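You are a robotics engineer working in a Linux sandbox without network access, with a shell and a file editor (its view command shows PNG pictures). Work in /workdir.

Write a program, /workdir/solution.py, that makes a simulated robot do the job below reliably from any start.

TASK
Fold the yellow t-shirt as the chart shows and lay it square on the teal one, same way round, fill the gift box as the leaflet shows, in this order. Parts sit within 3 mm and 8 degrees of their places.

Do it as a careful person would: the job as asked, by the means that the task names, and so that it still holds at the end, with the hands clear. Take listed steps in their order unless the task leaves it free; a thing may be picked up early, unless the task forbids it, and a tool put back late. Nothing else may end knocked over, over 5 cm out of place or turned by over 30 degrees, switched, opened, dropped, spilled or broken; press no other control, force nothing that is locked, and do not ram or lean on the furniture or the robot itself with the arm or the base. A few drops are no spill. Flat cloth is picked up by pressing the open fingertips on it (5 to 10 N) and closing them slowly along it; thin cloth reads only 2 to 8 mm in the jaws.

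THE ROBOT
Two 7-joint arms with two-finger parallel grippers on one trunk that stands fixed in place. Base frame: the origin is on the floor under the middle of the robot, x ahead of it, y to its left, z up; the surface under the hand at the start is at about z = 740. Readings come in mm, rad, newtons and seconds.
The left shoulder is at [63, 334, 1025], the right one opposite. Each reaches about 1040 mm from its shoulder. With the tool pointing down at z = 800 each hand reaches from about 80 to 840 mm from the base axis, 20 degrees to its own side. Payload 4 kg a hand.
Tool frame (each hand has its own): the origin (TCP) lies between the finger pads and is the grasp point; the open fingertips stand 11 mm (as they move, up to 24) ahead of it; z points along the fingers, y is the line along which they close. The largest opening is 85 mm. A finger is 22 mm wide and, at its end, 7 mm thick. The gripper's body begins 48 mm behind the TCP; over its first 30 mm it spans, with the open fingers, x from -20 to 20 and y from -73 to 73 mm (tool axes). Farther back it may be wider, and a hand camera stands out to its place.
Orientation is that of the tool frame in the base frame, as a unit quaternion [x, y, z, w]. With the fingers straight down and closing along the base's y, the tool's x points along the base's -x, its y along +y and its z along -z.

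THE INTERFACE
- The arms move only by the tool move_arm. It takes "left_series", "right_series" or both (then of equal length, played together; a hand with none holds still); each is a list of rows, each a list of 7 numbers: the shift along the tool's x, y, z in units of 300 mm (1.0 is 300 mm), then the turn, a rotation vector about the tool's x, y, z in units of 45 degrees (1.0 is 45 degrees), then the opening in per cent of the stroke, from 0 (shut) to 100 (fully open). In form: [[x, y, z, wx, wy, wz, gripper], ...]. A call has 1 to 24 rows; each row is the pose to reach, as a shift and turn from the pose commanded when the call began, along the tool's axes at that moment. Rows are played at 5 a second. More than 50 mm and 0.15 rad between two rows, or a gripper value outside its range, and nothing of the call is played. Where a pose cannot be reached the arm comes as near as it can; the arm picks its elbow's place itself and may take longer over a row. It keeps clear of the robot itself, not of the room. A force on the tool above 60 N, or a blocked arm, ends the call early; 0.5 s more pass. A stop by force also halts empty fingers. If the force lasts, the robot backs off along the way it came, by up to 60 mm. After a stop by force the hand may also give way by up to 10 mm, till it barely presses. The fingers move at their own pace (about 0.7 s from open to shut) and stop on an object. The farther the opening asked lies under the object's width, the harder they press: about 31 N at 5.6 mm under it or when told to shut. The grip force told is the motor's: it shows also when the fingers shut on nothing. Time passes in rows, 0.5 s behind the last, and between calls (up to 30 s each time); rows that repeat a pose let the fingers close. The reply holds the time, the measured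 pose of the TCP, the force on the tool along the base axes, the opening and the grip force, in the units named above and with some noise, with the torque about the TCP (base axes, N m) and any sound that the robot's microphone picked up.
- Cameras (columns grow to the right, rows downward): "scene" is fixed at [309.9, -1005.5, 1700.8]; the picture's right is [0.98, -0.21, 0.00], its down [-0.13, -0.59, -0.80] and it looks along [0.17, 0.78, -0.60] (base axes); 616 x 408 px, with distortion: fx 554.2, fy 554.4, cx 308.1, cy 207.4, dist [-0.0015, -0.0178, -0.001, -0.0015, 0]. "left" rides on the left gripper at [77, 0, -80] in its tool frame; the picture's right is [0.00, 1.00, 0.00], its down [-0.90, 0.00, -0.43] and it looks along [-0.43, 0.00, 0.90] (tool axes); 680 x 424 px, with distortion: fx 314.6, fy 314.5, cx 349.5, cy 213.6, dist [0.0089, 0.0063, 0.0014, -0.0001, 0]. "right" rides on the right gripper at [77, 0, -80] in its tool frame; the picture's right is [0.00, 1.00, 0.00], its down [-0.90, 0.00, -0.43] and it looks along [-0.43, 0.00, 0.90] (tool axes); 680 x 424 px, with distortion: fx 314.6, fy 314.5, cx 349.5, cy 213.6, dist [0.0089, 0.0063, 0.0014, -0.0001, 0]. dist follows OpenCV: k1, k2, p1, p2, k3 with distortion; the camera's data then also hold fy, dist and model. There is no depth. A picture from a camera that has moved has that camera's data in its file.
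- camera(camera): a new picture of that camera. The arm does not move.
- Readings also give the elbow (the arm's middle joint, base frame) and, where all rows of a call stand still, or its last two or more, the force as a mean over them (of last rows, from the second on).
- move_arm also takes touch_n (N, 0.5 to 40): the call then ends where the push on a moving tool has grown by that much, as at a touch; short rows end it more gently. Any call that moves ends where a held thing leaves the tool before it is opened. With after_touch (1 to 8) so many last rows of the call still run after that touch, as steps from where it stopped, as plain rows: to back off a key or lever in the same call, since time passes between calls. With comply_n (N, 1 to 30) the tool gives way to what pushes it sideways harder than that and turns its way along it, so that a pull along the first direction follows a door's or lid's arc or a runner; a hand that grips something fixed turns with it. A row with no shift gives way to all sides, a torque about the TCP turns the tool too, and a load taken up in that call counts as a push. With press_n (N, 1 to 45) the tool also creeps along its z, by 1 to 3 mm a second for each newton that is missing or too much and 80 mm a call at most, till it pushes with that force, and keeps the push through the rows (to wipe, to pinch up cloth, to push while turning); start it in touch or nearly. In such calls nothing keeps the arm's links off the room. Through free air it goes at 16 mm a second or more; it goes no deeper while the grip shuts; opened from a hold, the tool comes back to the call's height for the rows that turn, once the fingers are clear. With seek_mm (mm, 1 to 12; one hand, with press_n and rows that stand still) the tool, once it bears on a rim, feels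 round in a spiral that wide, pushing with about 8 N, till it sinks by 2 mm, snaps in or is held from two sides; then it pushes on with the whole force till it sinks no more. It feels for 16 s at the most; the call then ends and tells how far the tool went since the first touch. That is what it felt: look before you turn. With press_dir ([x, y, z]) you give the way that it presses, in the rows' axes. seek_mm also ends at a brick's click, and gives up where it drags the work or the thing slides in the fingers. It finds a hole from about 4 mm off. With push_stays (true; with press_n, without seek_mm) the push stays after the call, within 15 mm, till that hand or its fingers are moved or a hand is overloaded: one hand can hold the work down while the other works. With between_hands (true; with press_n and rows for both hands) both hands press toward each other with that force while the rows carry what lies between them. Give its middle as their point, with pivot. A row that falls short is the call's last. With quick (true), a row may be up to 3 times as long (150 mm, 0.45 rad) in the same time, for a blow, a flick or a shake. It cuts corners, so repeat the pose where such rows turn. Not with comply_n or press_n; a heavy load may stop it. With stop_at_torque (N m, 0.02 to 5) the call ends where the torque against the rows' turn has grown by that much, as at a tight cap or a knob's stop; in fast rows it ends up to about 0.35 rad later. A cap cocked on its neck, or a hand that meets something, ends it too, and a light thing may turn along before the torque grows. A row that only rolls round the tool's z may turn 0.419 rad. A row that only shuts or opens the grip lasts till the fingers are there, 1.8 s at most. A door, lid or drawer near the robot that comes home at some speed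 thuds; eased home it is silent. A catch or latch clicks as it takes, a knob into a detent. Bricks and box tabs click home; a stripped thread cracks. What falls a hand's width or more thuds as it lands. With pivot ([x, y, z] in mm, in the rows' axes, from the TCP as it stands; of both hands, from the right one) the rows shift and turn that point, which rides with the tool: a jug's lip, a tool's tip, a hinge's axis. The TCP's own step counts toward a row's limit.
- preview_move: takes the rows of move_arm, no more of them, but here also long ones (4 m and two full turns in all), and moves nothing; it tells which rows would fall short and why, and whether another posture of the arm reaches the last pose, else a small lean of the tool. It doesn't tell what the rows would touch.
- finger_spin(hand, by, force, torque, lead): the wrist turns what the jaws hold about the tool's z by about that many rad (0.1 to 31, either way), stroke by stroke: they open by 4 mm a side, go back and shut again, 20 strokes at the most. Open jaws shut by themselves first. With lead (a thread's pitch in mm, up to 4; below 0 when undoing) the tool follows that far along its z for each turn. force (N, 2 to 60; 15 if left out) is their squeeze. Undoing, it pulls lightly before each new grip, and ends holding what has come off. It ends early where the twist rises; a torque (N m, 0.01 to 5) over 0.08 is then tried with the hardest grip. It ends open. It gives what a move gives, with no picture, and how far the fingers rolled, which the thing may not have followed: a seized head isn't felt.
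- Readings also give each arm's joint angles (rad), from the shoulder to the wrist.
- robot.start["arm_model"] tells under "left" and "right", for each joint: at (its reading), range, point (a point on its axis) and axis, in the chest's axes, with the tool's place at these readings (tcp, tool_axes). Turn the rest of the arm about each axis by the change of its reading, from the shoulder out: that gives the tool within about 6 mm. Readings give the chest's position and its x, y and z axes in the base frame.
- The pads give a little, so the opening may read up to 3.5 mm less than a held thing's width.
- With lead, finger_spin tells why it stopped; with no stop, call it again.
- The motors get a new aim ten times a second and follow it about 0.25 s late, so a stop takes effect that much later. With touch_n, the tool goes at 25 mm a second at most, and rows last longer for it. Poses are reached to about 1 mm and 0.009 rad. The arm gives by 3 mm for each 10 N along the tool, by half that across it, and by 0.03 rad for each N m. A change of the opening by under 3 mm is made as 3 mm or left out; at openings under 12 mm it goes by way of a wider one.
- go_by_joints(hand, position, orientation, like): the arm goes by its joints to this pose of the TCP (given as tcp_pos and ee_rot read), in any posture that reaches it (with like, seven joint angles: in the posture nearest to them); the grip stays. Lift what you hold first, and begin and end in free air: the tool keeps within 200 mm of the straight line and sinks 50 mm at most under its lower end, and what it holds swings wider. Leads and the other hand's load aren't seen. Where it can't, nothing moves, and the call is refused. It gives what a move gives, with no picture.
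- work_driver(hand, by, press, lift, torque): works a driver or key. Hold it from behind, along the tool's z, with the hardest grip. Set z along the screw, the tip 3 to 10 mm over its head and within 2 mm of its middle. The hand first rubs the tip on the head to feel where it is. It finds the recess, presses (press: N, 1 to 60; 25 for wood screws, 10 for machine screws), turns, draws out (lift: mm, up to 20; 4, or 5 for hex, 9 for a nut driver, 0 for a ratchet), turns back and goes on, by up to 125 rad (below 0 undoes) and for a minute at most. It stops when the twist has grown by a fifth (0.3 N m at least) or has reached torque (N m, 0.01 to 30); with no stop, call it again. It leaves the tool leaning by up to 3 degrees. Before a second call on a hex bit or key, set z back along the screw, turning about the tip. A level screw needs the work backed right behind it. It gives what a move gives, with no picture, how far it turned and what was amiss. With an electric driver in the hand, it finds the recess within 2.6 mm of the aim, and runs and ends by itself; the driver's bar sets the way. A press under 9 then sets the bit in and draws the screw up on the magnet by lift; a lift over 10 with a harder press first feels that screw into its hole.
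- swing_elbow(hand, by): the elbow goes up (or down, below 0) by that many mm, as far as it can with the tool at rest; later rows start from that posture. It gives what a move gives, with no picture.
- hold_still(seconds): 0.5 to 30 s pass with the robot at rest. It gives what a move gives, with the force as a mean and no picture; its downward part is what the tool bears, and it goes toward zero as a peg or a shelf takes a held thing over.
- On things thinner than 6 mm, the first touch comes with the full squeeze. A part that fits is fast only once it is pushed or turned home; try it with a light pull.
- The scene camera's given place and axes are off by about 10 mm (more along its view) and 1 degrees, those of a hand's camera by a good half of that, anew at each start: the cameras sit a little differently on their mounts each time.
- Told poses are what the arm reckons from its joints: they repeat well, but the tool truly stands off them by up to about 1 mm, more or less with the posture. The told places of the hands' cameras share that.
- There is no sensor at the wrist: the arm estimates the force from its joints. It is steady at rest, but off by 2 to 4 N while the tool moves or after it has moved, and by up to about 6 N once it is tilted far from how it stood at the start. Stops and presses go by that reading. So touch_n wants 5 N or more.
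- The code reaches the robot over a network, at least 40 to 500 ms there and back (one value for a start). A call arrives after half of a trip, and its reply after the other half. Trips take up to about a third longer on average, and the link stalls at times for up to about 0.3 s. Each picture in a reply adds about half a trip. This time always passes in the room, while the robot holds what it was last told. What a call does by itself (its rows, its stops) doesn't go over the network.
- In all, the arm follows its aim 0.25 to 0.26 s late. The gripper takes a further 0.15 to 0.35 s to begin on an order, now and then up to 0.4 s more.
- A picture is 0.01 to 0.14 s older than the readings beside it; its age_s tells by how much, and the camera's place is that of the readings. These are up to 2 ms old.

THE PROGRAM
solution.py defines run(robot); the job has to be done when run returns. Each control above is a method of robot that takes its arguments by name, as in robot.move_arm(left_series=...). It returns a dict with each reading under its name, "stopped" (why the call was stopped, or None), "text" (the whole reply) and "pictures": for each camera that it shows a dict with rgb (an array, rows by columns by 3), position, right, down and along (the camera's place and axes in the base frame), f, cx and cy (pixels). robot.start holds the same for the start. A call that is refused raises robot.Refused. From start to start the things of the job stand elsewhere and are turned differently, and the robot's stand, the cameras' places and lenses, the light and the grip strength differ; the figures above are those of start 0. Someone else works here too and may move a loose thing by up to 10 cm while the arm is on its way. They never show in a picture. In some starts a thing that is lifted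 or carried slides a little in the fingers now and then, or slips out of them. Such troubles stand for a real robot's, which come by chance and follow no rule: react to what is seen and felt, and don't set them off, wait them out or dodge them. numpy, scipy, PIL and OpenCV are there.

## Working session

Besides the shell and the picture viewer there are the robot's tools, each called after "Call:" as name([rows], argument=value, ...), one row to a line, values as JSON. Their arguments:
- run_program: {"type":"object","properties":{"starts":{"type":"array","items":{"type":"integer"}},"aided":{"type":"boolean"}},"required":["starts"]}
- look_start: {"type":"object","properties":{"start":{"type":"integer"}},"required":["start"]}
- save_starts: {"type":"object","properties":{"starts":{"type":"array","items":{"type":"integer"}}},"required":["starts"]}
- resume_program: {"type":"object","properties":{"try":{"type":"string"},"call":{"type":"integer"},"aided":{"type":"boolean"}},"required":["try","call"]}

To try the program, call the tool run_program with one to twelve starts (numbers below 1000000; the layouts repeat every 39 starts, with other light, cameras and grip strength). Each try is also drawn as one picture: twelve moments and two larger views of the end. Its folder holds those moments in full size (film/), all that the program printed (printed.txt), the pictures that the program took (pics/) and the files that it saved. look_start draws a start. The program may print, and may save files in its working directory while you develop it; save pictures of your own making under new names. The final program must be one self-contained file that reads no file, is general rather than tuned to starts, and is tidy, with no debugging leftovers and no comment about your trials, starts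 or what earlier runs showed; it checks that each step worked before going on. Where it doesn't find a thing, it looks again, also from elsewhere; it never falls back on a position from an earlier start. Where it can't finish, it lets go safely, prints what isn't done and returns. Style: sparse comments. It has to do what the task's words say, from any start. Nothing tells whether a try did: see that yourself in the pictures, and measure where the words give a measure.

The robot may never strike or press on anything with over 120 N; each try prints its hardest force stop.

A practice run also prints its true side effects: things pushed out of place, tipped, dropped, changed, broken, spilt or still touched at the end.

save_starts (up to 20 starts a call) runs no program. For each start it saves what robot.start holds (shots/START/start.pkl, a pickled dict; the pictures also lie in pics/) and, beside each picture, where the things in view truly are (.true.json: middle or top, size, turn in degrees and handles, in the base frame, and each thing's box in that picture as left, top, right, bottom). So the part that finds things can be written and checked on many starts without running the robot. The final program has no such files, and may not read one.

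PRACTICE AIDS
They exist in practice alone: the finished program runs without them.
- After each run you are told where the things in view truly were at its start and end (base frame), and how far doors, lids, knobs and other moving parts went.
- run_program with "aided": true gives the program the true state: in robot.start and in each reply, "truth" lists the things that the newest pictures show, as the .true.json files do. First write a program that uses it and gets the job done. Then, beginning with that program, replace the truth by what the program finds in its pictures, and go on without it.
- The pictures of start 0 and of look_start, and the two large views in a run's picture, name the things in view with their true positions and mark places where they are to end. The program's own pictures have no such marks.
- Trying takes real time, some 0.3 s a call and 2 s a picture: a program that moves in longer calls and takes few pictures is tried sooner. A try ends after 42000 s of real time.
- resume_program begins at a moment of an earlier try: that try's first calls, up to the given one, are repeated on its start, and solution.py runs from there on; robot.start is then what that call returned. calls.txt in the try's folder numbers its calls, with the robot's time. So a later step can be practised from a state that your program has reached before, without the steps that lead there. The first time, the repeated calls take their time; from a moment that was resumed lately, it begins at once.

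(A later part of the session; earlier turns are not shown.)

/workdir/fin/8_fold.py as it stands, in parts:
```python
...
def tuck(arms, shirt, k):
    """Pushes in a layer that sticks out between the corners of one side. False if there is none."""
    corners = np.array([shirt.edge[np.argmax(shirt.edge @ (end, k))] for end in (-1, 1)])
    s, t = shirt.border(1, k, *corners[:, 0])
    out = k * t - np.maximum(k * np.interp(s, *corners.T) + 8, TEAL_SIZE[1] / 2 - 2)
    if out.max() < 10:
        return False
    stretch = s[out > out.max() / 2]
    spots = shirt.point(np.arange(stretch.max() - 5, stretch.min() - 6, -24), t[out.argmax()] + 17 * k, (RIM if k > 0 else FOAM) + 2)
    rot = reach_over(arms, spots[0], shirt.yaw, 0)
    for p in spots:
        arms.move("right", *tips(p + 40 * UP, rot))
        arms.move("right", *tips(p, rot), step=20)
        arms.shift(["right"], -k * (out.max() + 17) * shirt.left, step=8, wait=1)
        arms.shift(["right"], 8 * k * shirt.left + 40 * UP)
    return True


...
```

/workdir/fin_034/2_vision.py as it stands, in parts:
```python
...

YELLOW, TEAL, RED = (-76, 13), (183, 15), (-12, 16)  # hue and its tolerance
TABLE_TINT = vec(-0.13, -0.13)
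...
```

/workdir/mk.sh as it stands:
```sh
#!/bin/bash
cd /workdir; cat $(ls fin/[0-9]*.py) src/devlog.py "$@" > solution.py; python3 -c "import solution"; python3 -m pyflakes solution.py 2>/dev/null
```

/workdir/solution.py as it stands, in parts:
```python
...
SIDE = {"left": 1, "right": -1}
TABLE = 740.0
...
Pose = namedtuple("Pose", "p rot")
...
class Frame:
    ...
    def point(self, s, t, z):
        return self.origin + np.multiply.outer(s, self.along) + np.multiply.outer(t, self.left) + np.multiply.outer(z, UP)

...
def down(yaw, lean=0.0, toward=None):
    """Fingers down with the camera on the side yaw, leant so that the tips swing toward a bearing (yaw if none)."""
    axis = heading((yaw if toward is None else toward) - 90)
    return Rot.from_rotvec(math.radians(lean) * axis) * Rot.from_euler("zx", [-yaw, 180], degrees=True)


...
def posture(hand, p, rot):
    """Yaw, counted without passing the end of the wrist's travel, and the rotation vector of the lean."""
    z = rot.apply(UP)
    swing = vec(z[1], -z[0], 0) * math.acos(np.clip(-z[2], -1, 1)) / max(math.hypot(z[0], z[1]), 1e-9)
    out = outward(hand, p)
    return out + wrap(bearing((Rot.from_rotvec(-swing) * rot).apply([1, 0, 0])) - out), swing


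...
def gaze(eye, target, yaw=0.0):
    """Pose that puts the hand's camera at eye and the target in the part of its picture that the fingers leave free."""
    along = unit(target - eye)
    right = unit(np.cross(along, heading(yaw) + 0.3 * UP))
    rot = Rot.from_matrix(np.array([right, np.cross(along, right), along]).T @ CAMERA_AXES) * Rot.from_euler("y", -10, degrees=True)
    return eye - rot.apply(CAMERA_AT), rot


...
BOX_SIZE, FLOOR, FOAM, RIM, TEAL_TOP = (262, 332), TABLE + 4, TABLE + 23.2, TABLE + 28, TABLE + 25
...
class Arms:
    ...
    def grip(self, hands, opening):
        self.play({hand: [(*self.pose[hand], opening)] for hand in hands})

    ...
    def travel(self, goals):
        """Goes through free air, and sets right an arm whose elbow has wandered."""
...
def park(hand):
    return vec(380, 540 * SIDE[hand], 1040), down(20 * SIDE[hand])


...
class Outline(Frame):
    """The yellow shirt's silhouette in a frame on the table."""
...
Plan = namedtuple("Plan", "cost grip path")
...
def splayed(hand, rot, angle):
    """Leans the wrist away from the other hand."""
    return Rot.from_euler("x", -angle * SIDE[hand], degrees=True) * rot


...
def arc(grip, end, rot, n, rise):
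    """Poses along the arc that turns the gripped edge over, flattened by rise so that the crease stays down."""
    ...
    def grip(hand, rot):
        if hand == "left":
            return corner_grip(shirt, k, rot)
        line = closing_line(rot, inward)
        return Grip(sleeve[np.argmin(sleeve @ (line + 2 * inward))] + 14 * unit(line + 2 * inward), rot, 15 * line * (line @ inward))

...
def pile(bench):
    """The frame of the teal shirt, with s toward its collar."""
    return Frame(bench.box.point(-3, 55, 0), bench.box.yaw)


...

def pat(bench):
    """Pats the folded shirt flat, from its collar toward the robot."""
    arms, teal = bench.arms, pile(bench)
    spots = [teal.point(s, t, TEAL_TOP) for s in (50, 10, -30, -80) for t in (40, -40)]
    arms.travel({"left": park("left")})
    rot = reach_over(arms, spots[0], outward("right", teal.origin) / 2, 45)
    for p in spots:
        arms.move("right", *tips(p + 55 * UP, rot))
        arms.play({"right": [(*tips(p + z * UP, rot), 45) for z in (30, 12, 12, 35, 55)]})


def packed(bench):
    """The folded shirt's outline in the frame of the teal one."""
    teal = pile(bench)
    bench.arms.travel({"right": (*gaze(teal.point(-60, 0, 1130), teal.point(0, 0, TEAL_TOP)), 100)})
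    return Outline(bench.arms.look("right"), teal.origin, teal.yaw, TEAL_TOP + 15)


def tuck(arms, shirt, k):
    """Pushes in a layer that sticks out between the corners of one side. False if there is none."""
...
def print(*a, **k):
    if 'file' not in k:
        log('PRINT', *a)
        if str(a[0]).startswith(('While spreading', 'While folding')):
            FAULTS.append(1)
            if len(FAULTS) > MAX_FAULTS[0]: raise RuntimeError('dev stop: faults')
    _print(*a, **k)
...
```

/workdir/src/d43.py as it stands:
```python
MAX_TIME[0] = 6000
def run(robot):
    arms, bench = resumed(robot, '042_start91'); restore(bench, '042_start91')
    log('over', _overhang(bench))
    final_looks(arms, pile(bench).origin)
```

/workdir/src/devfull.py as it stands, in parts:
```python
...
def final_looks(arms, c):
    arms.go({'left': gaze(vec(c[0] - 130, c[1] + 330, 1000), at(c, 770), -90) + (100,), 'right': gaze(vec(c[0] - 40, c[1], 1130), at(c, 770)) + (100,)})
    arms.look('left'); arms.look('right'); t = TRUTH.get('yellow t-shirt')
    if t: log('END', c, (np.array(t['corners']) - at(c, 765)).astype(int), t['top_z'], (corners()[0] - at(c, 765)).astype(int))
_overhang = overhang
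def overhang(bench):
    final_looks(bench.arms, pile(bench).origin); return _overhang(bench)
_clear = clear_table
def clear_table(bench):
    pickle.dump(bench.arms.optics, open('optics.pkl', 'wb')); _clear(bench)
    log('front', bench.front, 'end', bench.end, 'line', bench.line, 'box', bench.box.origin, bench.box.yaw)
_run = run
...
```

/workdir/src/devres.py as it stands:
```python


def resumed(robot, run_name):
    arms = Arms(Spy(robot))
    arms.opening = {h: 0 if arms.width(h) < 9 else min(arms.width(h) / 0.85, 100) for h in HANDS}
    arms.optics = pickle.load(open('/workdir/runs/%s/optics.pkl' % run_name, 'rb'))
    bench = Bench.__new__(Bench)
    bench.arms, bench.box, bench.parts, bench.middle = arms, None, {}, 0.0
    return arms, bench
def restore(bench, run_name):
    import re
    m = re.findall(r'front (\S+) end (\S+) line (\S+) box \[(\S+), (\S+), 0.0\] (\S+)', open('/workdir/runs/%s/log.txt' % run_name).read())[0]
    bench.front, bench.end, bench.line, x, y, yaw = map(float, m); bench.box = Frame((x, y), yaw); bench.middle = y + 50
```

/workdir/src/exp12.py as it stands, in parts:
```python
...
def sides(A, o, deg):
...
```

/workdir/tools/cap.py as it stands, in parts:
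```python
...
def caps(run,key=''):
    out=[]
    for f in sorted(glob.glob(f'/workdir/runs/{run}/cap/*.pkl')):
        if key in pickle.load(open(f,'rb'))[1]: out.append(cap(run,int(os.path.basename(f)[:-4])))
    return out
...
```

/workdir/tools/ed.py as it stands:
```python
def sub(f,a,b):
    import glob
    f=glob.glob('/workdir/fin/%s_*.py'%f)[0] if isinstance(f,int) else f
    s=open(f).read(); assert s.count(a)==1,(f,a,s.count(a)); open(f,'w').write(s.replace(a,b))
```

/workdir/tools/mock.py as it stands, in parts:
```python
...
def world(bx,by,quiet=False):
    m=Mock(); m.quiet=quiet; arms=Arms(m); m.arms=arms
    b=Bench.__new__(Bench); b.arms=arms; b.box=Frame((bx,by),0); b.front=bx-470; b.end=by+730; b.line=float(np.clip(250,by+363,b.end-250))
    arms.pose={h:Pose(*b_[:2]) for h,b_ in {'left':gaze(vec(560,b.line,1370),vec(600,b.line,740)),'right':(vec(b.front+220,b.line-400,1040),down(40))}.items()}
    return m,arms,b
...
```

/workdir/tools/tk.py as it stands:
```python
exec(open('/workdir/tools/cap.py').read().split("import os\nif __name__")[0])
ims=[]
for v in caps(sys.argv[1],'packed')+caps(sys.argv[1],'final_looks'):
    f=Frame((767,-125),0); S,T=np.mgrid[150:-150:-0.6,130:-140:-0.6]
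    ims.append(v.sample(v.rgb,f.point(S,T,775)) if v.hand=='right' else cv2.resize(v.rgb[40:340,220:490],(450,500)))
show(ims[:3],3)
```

```bash
cd /workdir && rm -f view/a.png; python3 tools/tk.py 044_start91; tail -5 runs/044_start91/log.txt | cut -c1-250
```

```text
over 18.0
18 t368 r72 move final_looks:1665<run:1695 | l [675.8, 158.1, 906.8] F[2, 0, -7] w85.3 g0 e1219 | r [683.7, -127.1, 1026.6] F[1, 1, 0] w85.3 g0 e1371
19 t368 r73 came final_looks:1666<run:1695 left
20 t368 r73 came final_looks:1666<run:1695 right
END [764.8, -126.6, 0.0] [[117, -83, 1], [108, 93, 4], [-104, 83, 15], [-106, -83, 21]] 797.0 [[60, 25, 2], [60, -66, 5], [53, -27, 4], [11, 57, 11], [122, -3, 0]]
```

View /workdir/view/a.png

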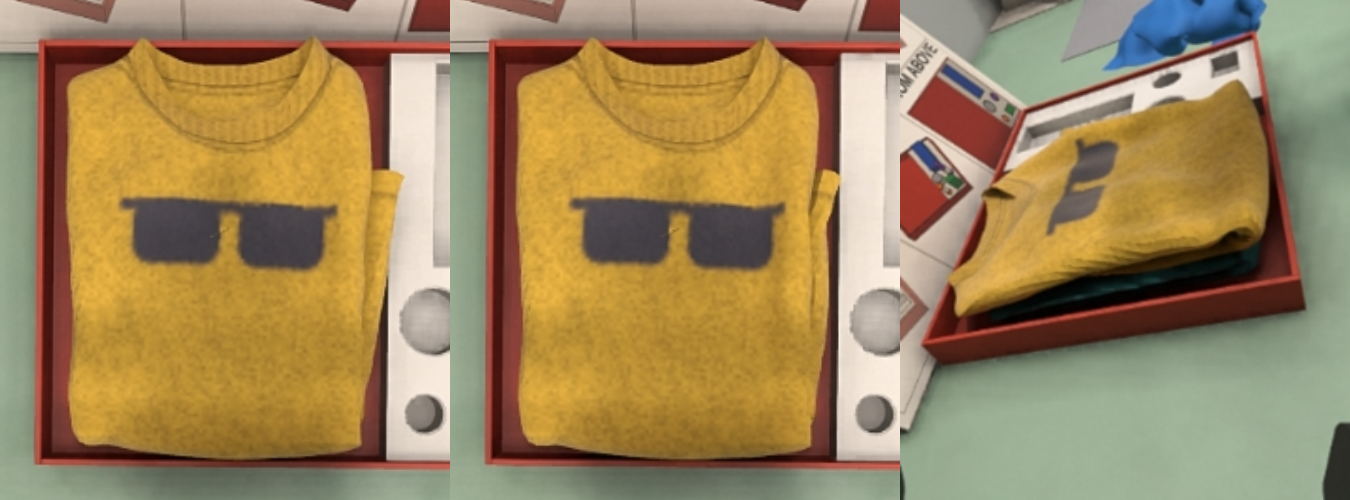

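```bash
cd /workdir && sed -i 's/(out.max() + 17)/(out.max() + 26)/' fin/8_fold.py && ./mk.sh src/devfull.py src/devres.py src/d43.py
```

```text
(no output)
```

Call:
resume_program(try="042_start91", call=194, aided=true)

```text
start 91: the program ran to its end; ended at 371 s after 20 calls; force stops 0; side effects: none; picture: runs/045_start91/film.png
truly, at the start (base frame, mm): yellow t-shirt middle [808.0, 262.0, 761.0], its own corners (two of the hem, then the upper outer ends) [[772.0, 258.0, 750.0], [798.0, 265.0, 741.0], [831.0, 211.0, 741.0], [731.0, 322.0, 741.0]], the middle of its top edge [844.0, 310.0, 743.0], 23% lying open; small glasses case middle [509.0, -186.0, 759.0], turned 12.0 degrees; strap tin middle [453.0, 62.0, 757.0], turned -31.0 degrees; lens mist bottle middle [522.0, -293.0, 783.0], turned 173.0 degrees; sun stick middle [498.0, -342.0, 771.0], turned -150.0 degrees; wipes box middle [643.0, 62.0, 770.0], turned 138.0 degrees; gift box middle [770.0, -180.0, 754.0], turned -90.0 degrees; folded teal t-shirt middle [767.0, -125.0, 754.0], turned -90.0 degrees; blue cloth middle [716.0, -442.0, 762.0], its own corners [[729.0, -495.0, 740.0], [828.0, -447.0, 740.0], [771.0, -496.0, 771.0], [680.0, -375.0, 740.0]], 20% lying open
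truly, at the end (base frame, mm): yellow t-shirt middle [757.0, -126.0, 777.0], its own corners (two of the hem, then the upper outer ends) [[825.0, -101.0, 767.0], [824.0, -188.0, 770.0], [818.0, -154.0, 769.0], [776.0, -69.0, 776.0]], the middle of its top edge [887.0, -130.0, 765.0], 29% lying open; small glasses case middle [509.0, -186.0, 759.0], turned 12.0 degrees; strap tin middle [496.0, -445.0, 757.0], turned -91.0 degrees; lens mist bottle middle [522.0, -293.0, 783.0], turned 173.0 degrees; sun stick middle [498.0, -342.0, 771.0], turned -150.0 degrees; wipes box middle [424.0, -80.0, 770.0], turned 83.0 degrees; folded teal t-shirt middle [767.0, -125.0, 754.0], turned -90.0 degrees; gift box middle [770.0, -180.0, 754.0], turned -90.0 degrees; gift box leaflet middle [1001.0, -170.0, 873.0], turned -90.0 degrees; blue cloth middle [716.0, -442.0, 762.0], its own corners [[729.0, -495.0, 740.0], [828.0, -447.0, 740.0], [771.0, -496.0, 771.0], [680.0, -375.0, 740.0]], 20% lying open
```

```bash
cd /workdir && rm -f view/a.png; python3 tools/tk.py 045_start91; tail -5 runs/045_start91/log.txt | cut -c1-250
```

```text
over 18.0
18 t371 r79 move final_looks:1665<run:1695 | l [675.1, 157.9, 907.4] F[0, 0, -7] w85.3 g0 e1221 | r [684.1, -126.6, 1026.4] F[2, 0, 0] w85.3 g0 e1371
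19 t371 r79 came final_looks:1666<run:1695 left
20 t371 r80 came final_looks:1666<run:1695 right
END [764.8, -126.6, 0.0] [[115, -83, 1], [108, 93, 4], [-104, 83, 15], [-106, -84, 22]] 802.0 [[60, 25, 2], [59, -61, 5], [53, -27, 4], [11, 57, 11], [122, -3, 0]]
```

View /workdir/view/a.png

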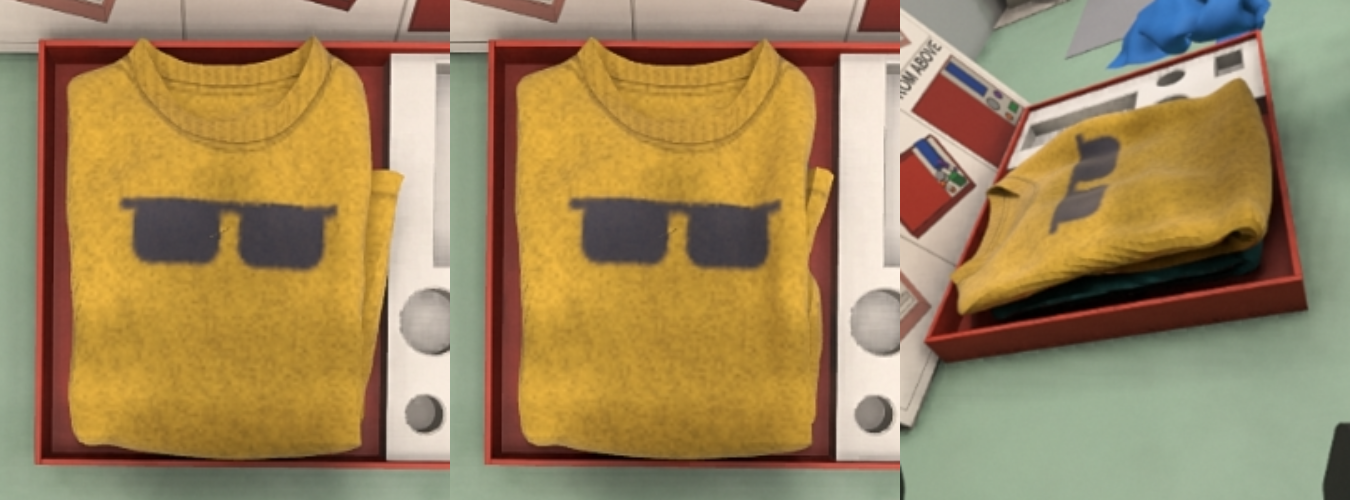

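```bash
cd /workdir && sed -i 's/(out.max() + 26)/(out.max() + 18)/' fin/8_fold.py && for s in 88 112; do echo == $s; grep -B6 -A12 "PRINT While" runs/042_start$s/log.txt | grep -v "find_box\|came" | cut -c1-260; done
```

```text
== 88
    find_part wipes box [419.8, -59.0, 770.0] err [-0.2, 1.0, 0.0] True 0.92
269 t460 r2194 move grasp:766<take:847 | r [420.1, -58.0, 843.8] F[-1, 0, 0] w65.6 g0 e1375
270 t463 r2196 move lower:731<grasp:767 | r [420.2, -58.2, 797.8] F[-2, 2, 1] w65.6 g0 e1354
271 t464 r2197 move clamp:756<grasp:768 | r [420.2, -58.1, 797.8] F[-2, 2, 1] w41.7 g5 e1354
272 t465 r2199 move hover:726<grasp:772 | r [420.3, -58.2, 915.3] F[-1, 0, -1] w41.7 g5 e1398
273 t467 r2201 move hover:726<sight_box:883 | r [571.6, -281.7, 915.0] F[-2, 0, 0] w39.6 g0 e1370 !! heard: thud / stopped in row 7 (right hand): the held thing left the tool; the commanded pose is now the measured one
PRINT While filling the box: stopped in row 7 (right hand): the held thing left the tool; the commanded pose is now the measured one
274 t470 r2204 move travel:586<survey:648 | l [488.5, 60.2, 1274.6] F[0, 1, 1] w85.2 g0 e1435 | r [485.8, -325.4, 1273.7] F[-1, 0, -1] w84.8 g0 e1445
    find_part wipes box [534.7, -226.3, 770.0] err [0.7, -1.3, 0.0] True 0.92
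    find_part wipes box [534.1, -224.1, 770.0] err [0.1, 0.9, 0.0] True 0.91
    find_part sun stick [717.2, 3.3, 794.0] err [261.2, 210.3, 23.0] False 0.07
    find_part sun stick [455.6, -206.8, 771.0] err [-0.4, 0.2, 0.0] True 0.43
277 t476 r2211 move travel:586<take:839 | l [380.5, 540.1, 1039.4] F[-1, 0, 1] w85.2 g0 e1437
278 t479 r2213 move hover:726<inspect:740 | r [534.2, -227.1, 881.4] F[-1, 2, 2] w84.8 g0 e1376
    find_part wipes box [533.8, -224.0, 770.0] err [-0.2, 1.0, 0.0] True 0.88
--
    find_part sun stick [455.0, -206.6, 771.0] err [-1.0, 0.4, 0.0] True 0.89
303 t514 r2254 move grasp:766<take:847 | r [454.7, -207.3, 847.0] F[-2, 1, 1] w46.4 g0 e1392
304 t516 r2255 move lower:731<grasp:767 | r [454.8, -207.1, 801.2] F[-1, 1, 0] w46.4 g0 e1371
305 t518 r2257 move clamp:756<grasp:768 | r [454.8, -207.0, 801.4] F[-2, 1, 0] w21.9 g18 e1371
306 t519 r2259 move hover:726<grasp:772 | r [454.6, -206.9, 915.6] F[-1, 0, 1] w21.6 g18 e1413
307 t521 r2261 move hover:726<sight_box:883 | r [523.2, -220.0, 915.5] F[-1, 2, -1] w16.3 g0 e1390 !! heard: thud / stopped in row 6 (right hand): the held thing left the tool; the commanded pose is now the measured one
PRINT While filling the box: stopped in row 6 (right hand): the held thing left the tool; the commanded pose is now the measured one
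308 t524 r2263 move travel:586<survey:648 | l [485.1, 59.2, 1273.6] F[-2, 0, 2] w85.2 g0 e1436 | r [486.8, -325.5, 1273.7] F[-1, 1, -2] w85.2 g0 e1446
    find_part sun stick [513.5, -298.6, 751.0] err [0.5, -2.6, 0.0] False 0.74
    find_part sun stick [512.7, -296.3, 751.0] err [-0.3, -0.3, 0.0] False 0.74
311 t530 r2270 move travel:586<take:839 | l [380.3, 539.7, 1039.8] F[-1, 0, 1] w85.2 g0 e1437
312 t534 r2273 move hover:726<inspect:740 | r [512.0, -296.1, 880.8] F[-3, 0, 0] w85.2 g0 e1387
    find_part sun stick [512.8, -296.4, 751.0] err [-0.2, -0.4, 0.0] False 0.8
314 t536 r2276 move grasp:766<stand_up:797 | r [512.4, -295.7, 814.0] F[-1, 2, -1] w46.1 g0 e1359
315 t538 r2278 move lower:731<grasp:767 | r [512.4, -296.1, 767.3] F[0, 1, 1] w46.1 g0 e1335
--
    find_part sun stick [355.9, 8.8, 751.0] err [0.9, -1.2, 0.0] False 0.83
326 t561 r2300 move hover:726<stand_up:808 | r [376.7, -9.2, 880.3] F[-2, -1, 0] w85.2 g0 e1174
327 t562 r2301 move grasp:766<stand_up:809 | r [375.8, -8.9, 811.2] F[1, -1, 0] w46.1 g0 e1130
328 t565 r2303 move lower:731<grasp:767 | r [375.9, -8.9, 765.0] F[0, 0, 0] w46.1 g0 e1097
329 t567 r2305 move clamp:756<grasp:768 | r [375.7, -9.0, 765.1] F[1, 0, 0] w21.6 g18 e1097
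330 t568 r2306 move hover:726<grasp:772 | r [377.0, -9.5, 898.5] F[-1, -1, -1] w17.2 g0 e1187 !! stopped in row 4 (right hand): the held thing left the tool; the commanded pose is now the measured one
PRINT While filling the box: stopped in row 4 (right hand): the held thing left the tool; the commanded pose is now the measured one
331 t569 r2307 move rise:571<unload:600 | r [376.8, -9.3, 915.5] F[-1, -1, -1] w17.2 g0 e1197
332 t574 r2311 move travel:586<survey:648 | l [519.4, 281.8, 1274.8] F[0, 0, 2] w85.2 g0 e1442 | r [519.8, -66.1, 1276.5] F[-1, 1, 0] w84.8 g0 e1417
    find_part sun stick [724.4, 56.5, 794.0] err [374.4, 48.5, 43.0] False 0.08
    find_part sun stick [349.6, 8.4, 751.0] err [-0.4, 0.4, 0.0] False 0.74
335 t578 r2317 move travel:586<take:839 | l [380.1, 540.5, 1039.8] F[-1, 0, 1] w85.2 g0 e1437
336 t582 r2321 move hover:726<inspect:740 | r [348.7, 8.7, 879.8] F[-2, 1, -1] w84.8 g0 e1352
    find_part sun stick [350.6, 6.9, 751.0] err [0.6, -1.1, 0.0] False 0.83
338 t584 r2323 move grasp:766<stand_up:797 | r [349.8, 7.0, 813.3] F[-2, 2, 0] w46.1 g0 e1325
== 112
    find_part glasses case [596.7, 140.3, 759.0] err [-0.3, 0.3, 0.0] True 0.97
26 t45 r40 move grasp:766<take:847 | r [596.3, 139.1, 820.5] F[-1, 0, -1] w74.5 g0 e1199
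27 t48 r42 move lower:731<grasp:767 | r [596.5, 139.0, 782.5] F[0, 1, -2] w74.5 g0 e1184
28 t49 r43 move clamp:756<grasp:768 | r [596.5, 138.9, 782.6] F[0, 1, -1] w49.9 g26 e1184
29 t50 r44 move hover:726<grasp:772 | r [596.3, 138.9, 892.4] F[0, 0, -2] w43.7 g0 e1217 !! stopped in row 4 (right hand): the held thing left the tool; the commanded pose is now the measured one
PRINT While clearing the table: stopped in row 4 (right hand): the held thing left the tool; the commanded pose is now the measured one
30 t51 r45 move rise:571<unload:600 | r [596.7, 138.4, 915.5] F[0, -1, -2] w43.7 g0 e1231
31 t56 r48 move travel:586<survey:648 | l [486.2, 46.8, 1276.2] F[0, 0, 1] w85.0 g0 e1441 | r [485.8, -424.4, 1273.5] F[0, 0, -1] w84.6 g0 e1446
    find_part glasses case [592.2, 125.5, 759.0] err [0.2, -1.5, 0.0] True 0.96
    find_part glasses case [592.1, 126.1, 759.0] err [0.1, -0.9, 0.0] True 0.95
    find_part strap tin [589.2, -308.3, 757.0] err [1.2, -1.3, 0.0] True 0.89
    find_part strap tin [588.2, -307.1, 757.0] err [0.2, -0.1, 0.0] True 0.86
    find_part mist bottle [538.6, -14.4, 783.0] err [0.6, -0.4, 0.0] True 0.47
    find_part mist bottle [538.3, -14.6, 783.0] err [0.3, -0.6, 0.0] True 0.72
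    find_part wipes box [443.6, -250.2, 770.0] err [0.6, -2.2, 0.0] True 0.92
```

```bash
cd /workdir && cat > /tmp/e.py <<'EOF'
exec(open('/workdir/tools/ed.py').read())
sub(8, '''def overhang(bench):
    """Tidies the folded shirt's sides. Returns by how much its edges or size then miss those of the teal one."""
    shirt = packed(bench)
    if any([tuck(bench.arms, shirt, k) for k in (1, -1)]):
        shirt = packed(bench)
''', '''def tidy(bench):
    """Pats the folded shirt and tucks in its sides. Returns its outline."""
    pat(bench)
    shirt = packed(bench)
    tucked = [tuck(bench.arms, shirt, k) for k in (1, -1)]
    return packed(bench) if any(tucked) else shirt


def overhang(shirt):
    """By how much the folded shirt's edges or size miss those of the teal one, at the worst."""
''')
sub(9, '''            pat(bench)
            if overhang(bench) > 25:''', '''            if overhang(tidy(bench)) > 25:''')
EOF
python3 /tmp/e.py
python3 - <<'EOF'
s=open('/workdir/src/devfull.py').read()
s=s.replace('''_overhang = overhang
def overhang(bench):
    final_looks(bench.arms, pile(bench).origin); return _overhang(bench)''','''_tidy = tidy
def tidy(bench):
    r = _tidy(bench); final_looks(bench.arms, pile(bench).origin); return r''')
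open('/workdir/src/devfull.py','w').write(s)
EOF
./mk.sh src/devfull.py
cat > tools/t16.py <<'EOF'
exec(open('/workdir/tools/mock.py').read())
top=[v for v in caps('042_start91','final_looks') if v.hand=='right'][-1]
base=Outline(top,(767,-125),0,780)
import copy
for bx,by in ((670,-380),(670,-30),(720,-30),(770,-280),(770,-80)):
    for k in (1,-1):
        m,arms,b=world(bx,by,True); teal=pile(b)
        arms.pose={'left':Pose(*park('left')),'right':Pose(*gaze(teal.point(-60, 0, 1130), teal.point(0, 0, TEAL_TOP)))}
        o=copy.copy(base); o.origin=teal.origin; o.edge=base.edge*(1,-k)
        print(bx,by,k,[tuck(arms,o,j) for j in (1,-1)],round(math.degrees(np.linalg.norm(posture("right",*arms.pose["right"])[1]))),overhang(o))
        arms.travel({"right": (*gaze(teal.point(-60, 0, 1130), teal.point(0, 0, TEAL_TOP)), 100)})
EOF
python3 tools/t16.py; cat fin/[0-9]*.py > solution.py; python3 -m pyflakes solution.py; python3 -c "import solution"; wc solution.py; grep -n "open(\|pickle\|imwrite\|import \|truth" solution.py; awk 'length>150' solution.py; rm -rf fin_046; cp -r fin fin_046; ls runs/042_start91 runs/042_start91/pics | head -30; df -h /workdir | tail -1
```

```text
670 -380 1 [True, False] 0 18.0
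670 -380 -1 [False, True] 0 18.0
670 -30 1 [True, False] 30 18.0
670 -30 -1 [False, True] 0 18.0
720 -30 1 [True, False] 39 18.0
720 -30 -1 [False, True] 12 18.0
770 -280 1 [True, False] 21 18.0
770 -280 -1 [False, True] 12 18.0
770 -80 1 [True, False] 39 18.0
770 -80 -1 [False, True] 18 18.0
 1568  9525 73292 solution.py
2:import itertools
3:import math
4:from collections import namedtuple
6:import cv2
7:import numpy as np
8:from scipy.ndimage import map_coordinates, uniform_filter1d
9:from scipy.optimize import least_squares, minimize
10:from scipy.spatial import cKDTree
11:from scipy.spatial.transform import Rotation as Rot
        return Plan(cost, grip, arc(grip, shirt.point(middle - flap, t + 2 * SIDE[hand], TABLE + 50), splayed(hand, down(posture(hand, grip.p, rot)[0]), 12), 16, 0.75))
runs/042_start91:
calls.txt
cap
film
film.png
log.txt
optics.pkl
pics
printed.txt
solution.py

runs/042_start91/pics:
000_left.json
000_left.png
000_right.json
000_right.png
000_scene.json
000_scene.png
003_left.json
003_left.png
006_right.json
006_right.png
008_left.json
008_left.png
010_right.json
010_right.png
012_left.json
012_left.png
013_right.json
013_right.png
/dev/vda        252G  4.0G   78G   5% /
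python3.13: No module named pyflakes
```

```bash
cd /workdir && cat > /tmp/e.py <<'EOF'
exec(open('/workdir/tools/ed.py').read())
sub(8, '''        return Plan(cost, grip, arc(grip, shirt.point(middle - flap, t + 2 * SIDE[hand], TABLE + 50), splayed(hand, down(posture(hand, grip.p, rot)[0]), 12), 16, 0.75))
''', '''        end = shirt.point(middle - flap, t + 2 * SIDE[hand], TABLE + 50)
        return Plan(cost, grip, arc(grip, end, splayed(hand, down(posture(hand, grip.p, rot)[0]), 12), 16, 0.75))
''')
EOF
python3 /tmp/e.py; cat > tools/lint.py <<'EOF'
import ast,builtins,symtable,sys,re
src=open('/workdir/solution.py').read(); tree=ast.parse(src)
top=symtable.symtable(src,'s','exec'); G={s.get_name() for s in top.get_symbols() if s.is_assigned() or s.is_imported() or s.is_namespace()}
def used_below(t,n): return any(n in [s.get_name() for s in c.get_symbols() if s.is_free()] for c in t.get_children())
def walk(t):
    for s in t.get_symbols():
        n=s.get_name()
        if s.is_global() and n not in G and not hasattr(builtins,n): print('undefined',n,t.get_name())
        if t.get_type()=='function' or str(t.get_type()).endswith('FUNCTION'):
            if s.is_local() and not s.is_referenced() and not used_below(t,n) and n not in('_','self','.0'): print('unused local',n,t.get_name())
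    for c in t.get_children(): walk(c)
walk(top)
for n in G|{f.name for c in tree.body if isinstance(c,ast.ClassDef) for f in c.body if isinstance(f,ast.FunctionDef)}:
    if len(re.findall(r'\b'+n+r'\b',src))<2: print('unused',n)
names=[f.name for f in tree.body if isinstance(f,(ast.FunctionDef,ast.ClassDef))]
print('dups',[n for n in names if names.count(n)>1])
EOF
./mk.sh src/devfull.py; cp solution.py /workdir/tools/devsol.py; grep -n "solution" tools/cap.py | head; python3 tools/t15.py | tail -3; cat fin/[0-9]*.py > solution.py; python3 tools/lint.py; rm -rf fin_046; cp -r fin fin_046
```

```text
770 -280 15 15 l-57/0 r62/16 | l0/20 r44/44 | l0/12 r0/24 | l104/12 r29/28 | l89/14 r89/14 | pat 18
770 -80 0 0 l-61/0 r58/16 | l0/24 r59/44 | l0/4 r0/16 | l104/12 r29/36 | l89/14 r89/14 | pat 27
770 -80 15 15 l-57/0 r62/24 | l0/16 r59/48 | l0/8 r0/28 | l104/16 r29/40 | l89/14 r89/14 | pat 27
unused local yaw0 between
unused local swing0 between
unused local yaw1 between
unused local swing1 between
unused local least blobs
unused local labels blobs
unused local edges mount_error
unused local diameter drum
unused local pose silhouette
unused local brighter rim
unused local row series
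unused local first play
unused local wait go
unused local by shift
unused local opening shift
unused local opening grip
unused local z rise
unused local x lookouts
unused local aside lookouts
unused local part clearance
unused local sign border
unused local way choose
unused local arms weak
unused local force weak
unused local opening nip
unused local force pinch
unused local x carrying
unused local y carrying
unused local z carrying
unused local half carrying
unused local rots carrying
unused local sweep leave
unused local plan fold_side
unused local plan fold_hem
unused local splay turn_over
unused local p bring
unused local turn bring
unused TEAL
unused run
dups []
```

```bash
cd /workdir && sed -i 's/^YELLOW, TEAL, RED = (-76, 13), (183, 15), (-12, 16)/YELLOW, RED = (-76, 13), (-12, 16)/' fin/2_vision.py && cat fin/[0-9]*.py > solution.py && python3 tools/lint.py | grep -v local; python3 -c "import solution"; rm -rf fin_046; cp -r fin fin_046
```

```text
unused run
dups []
```

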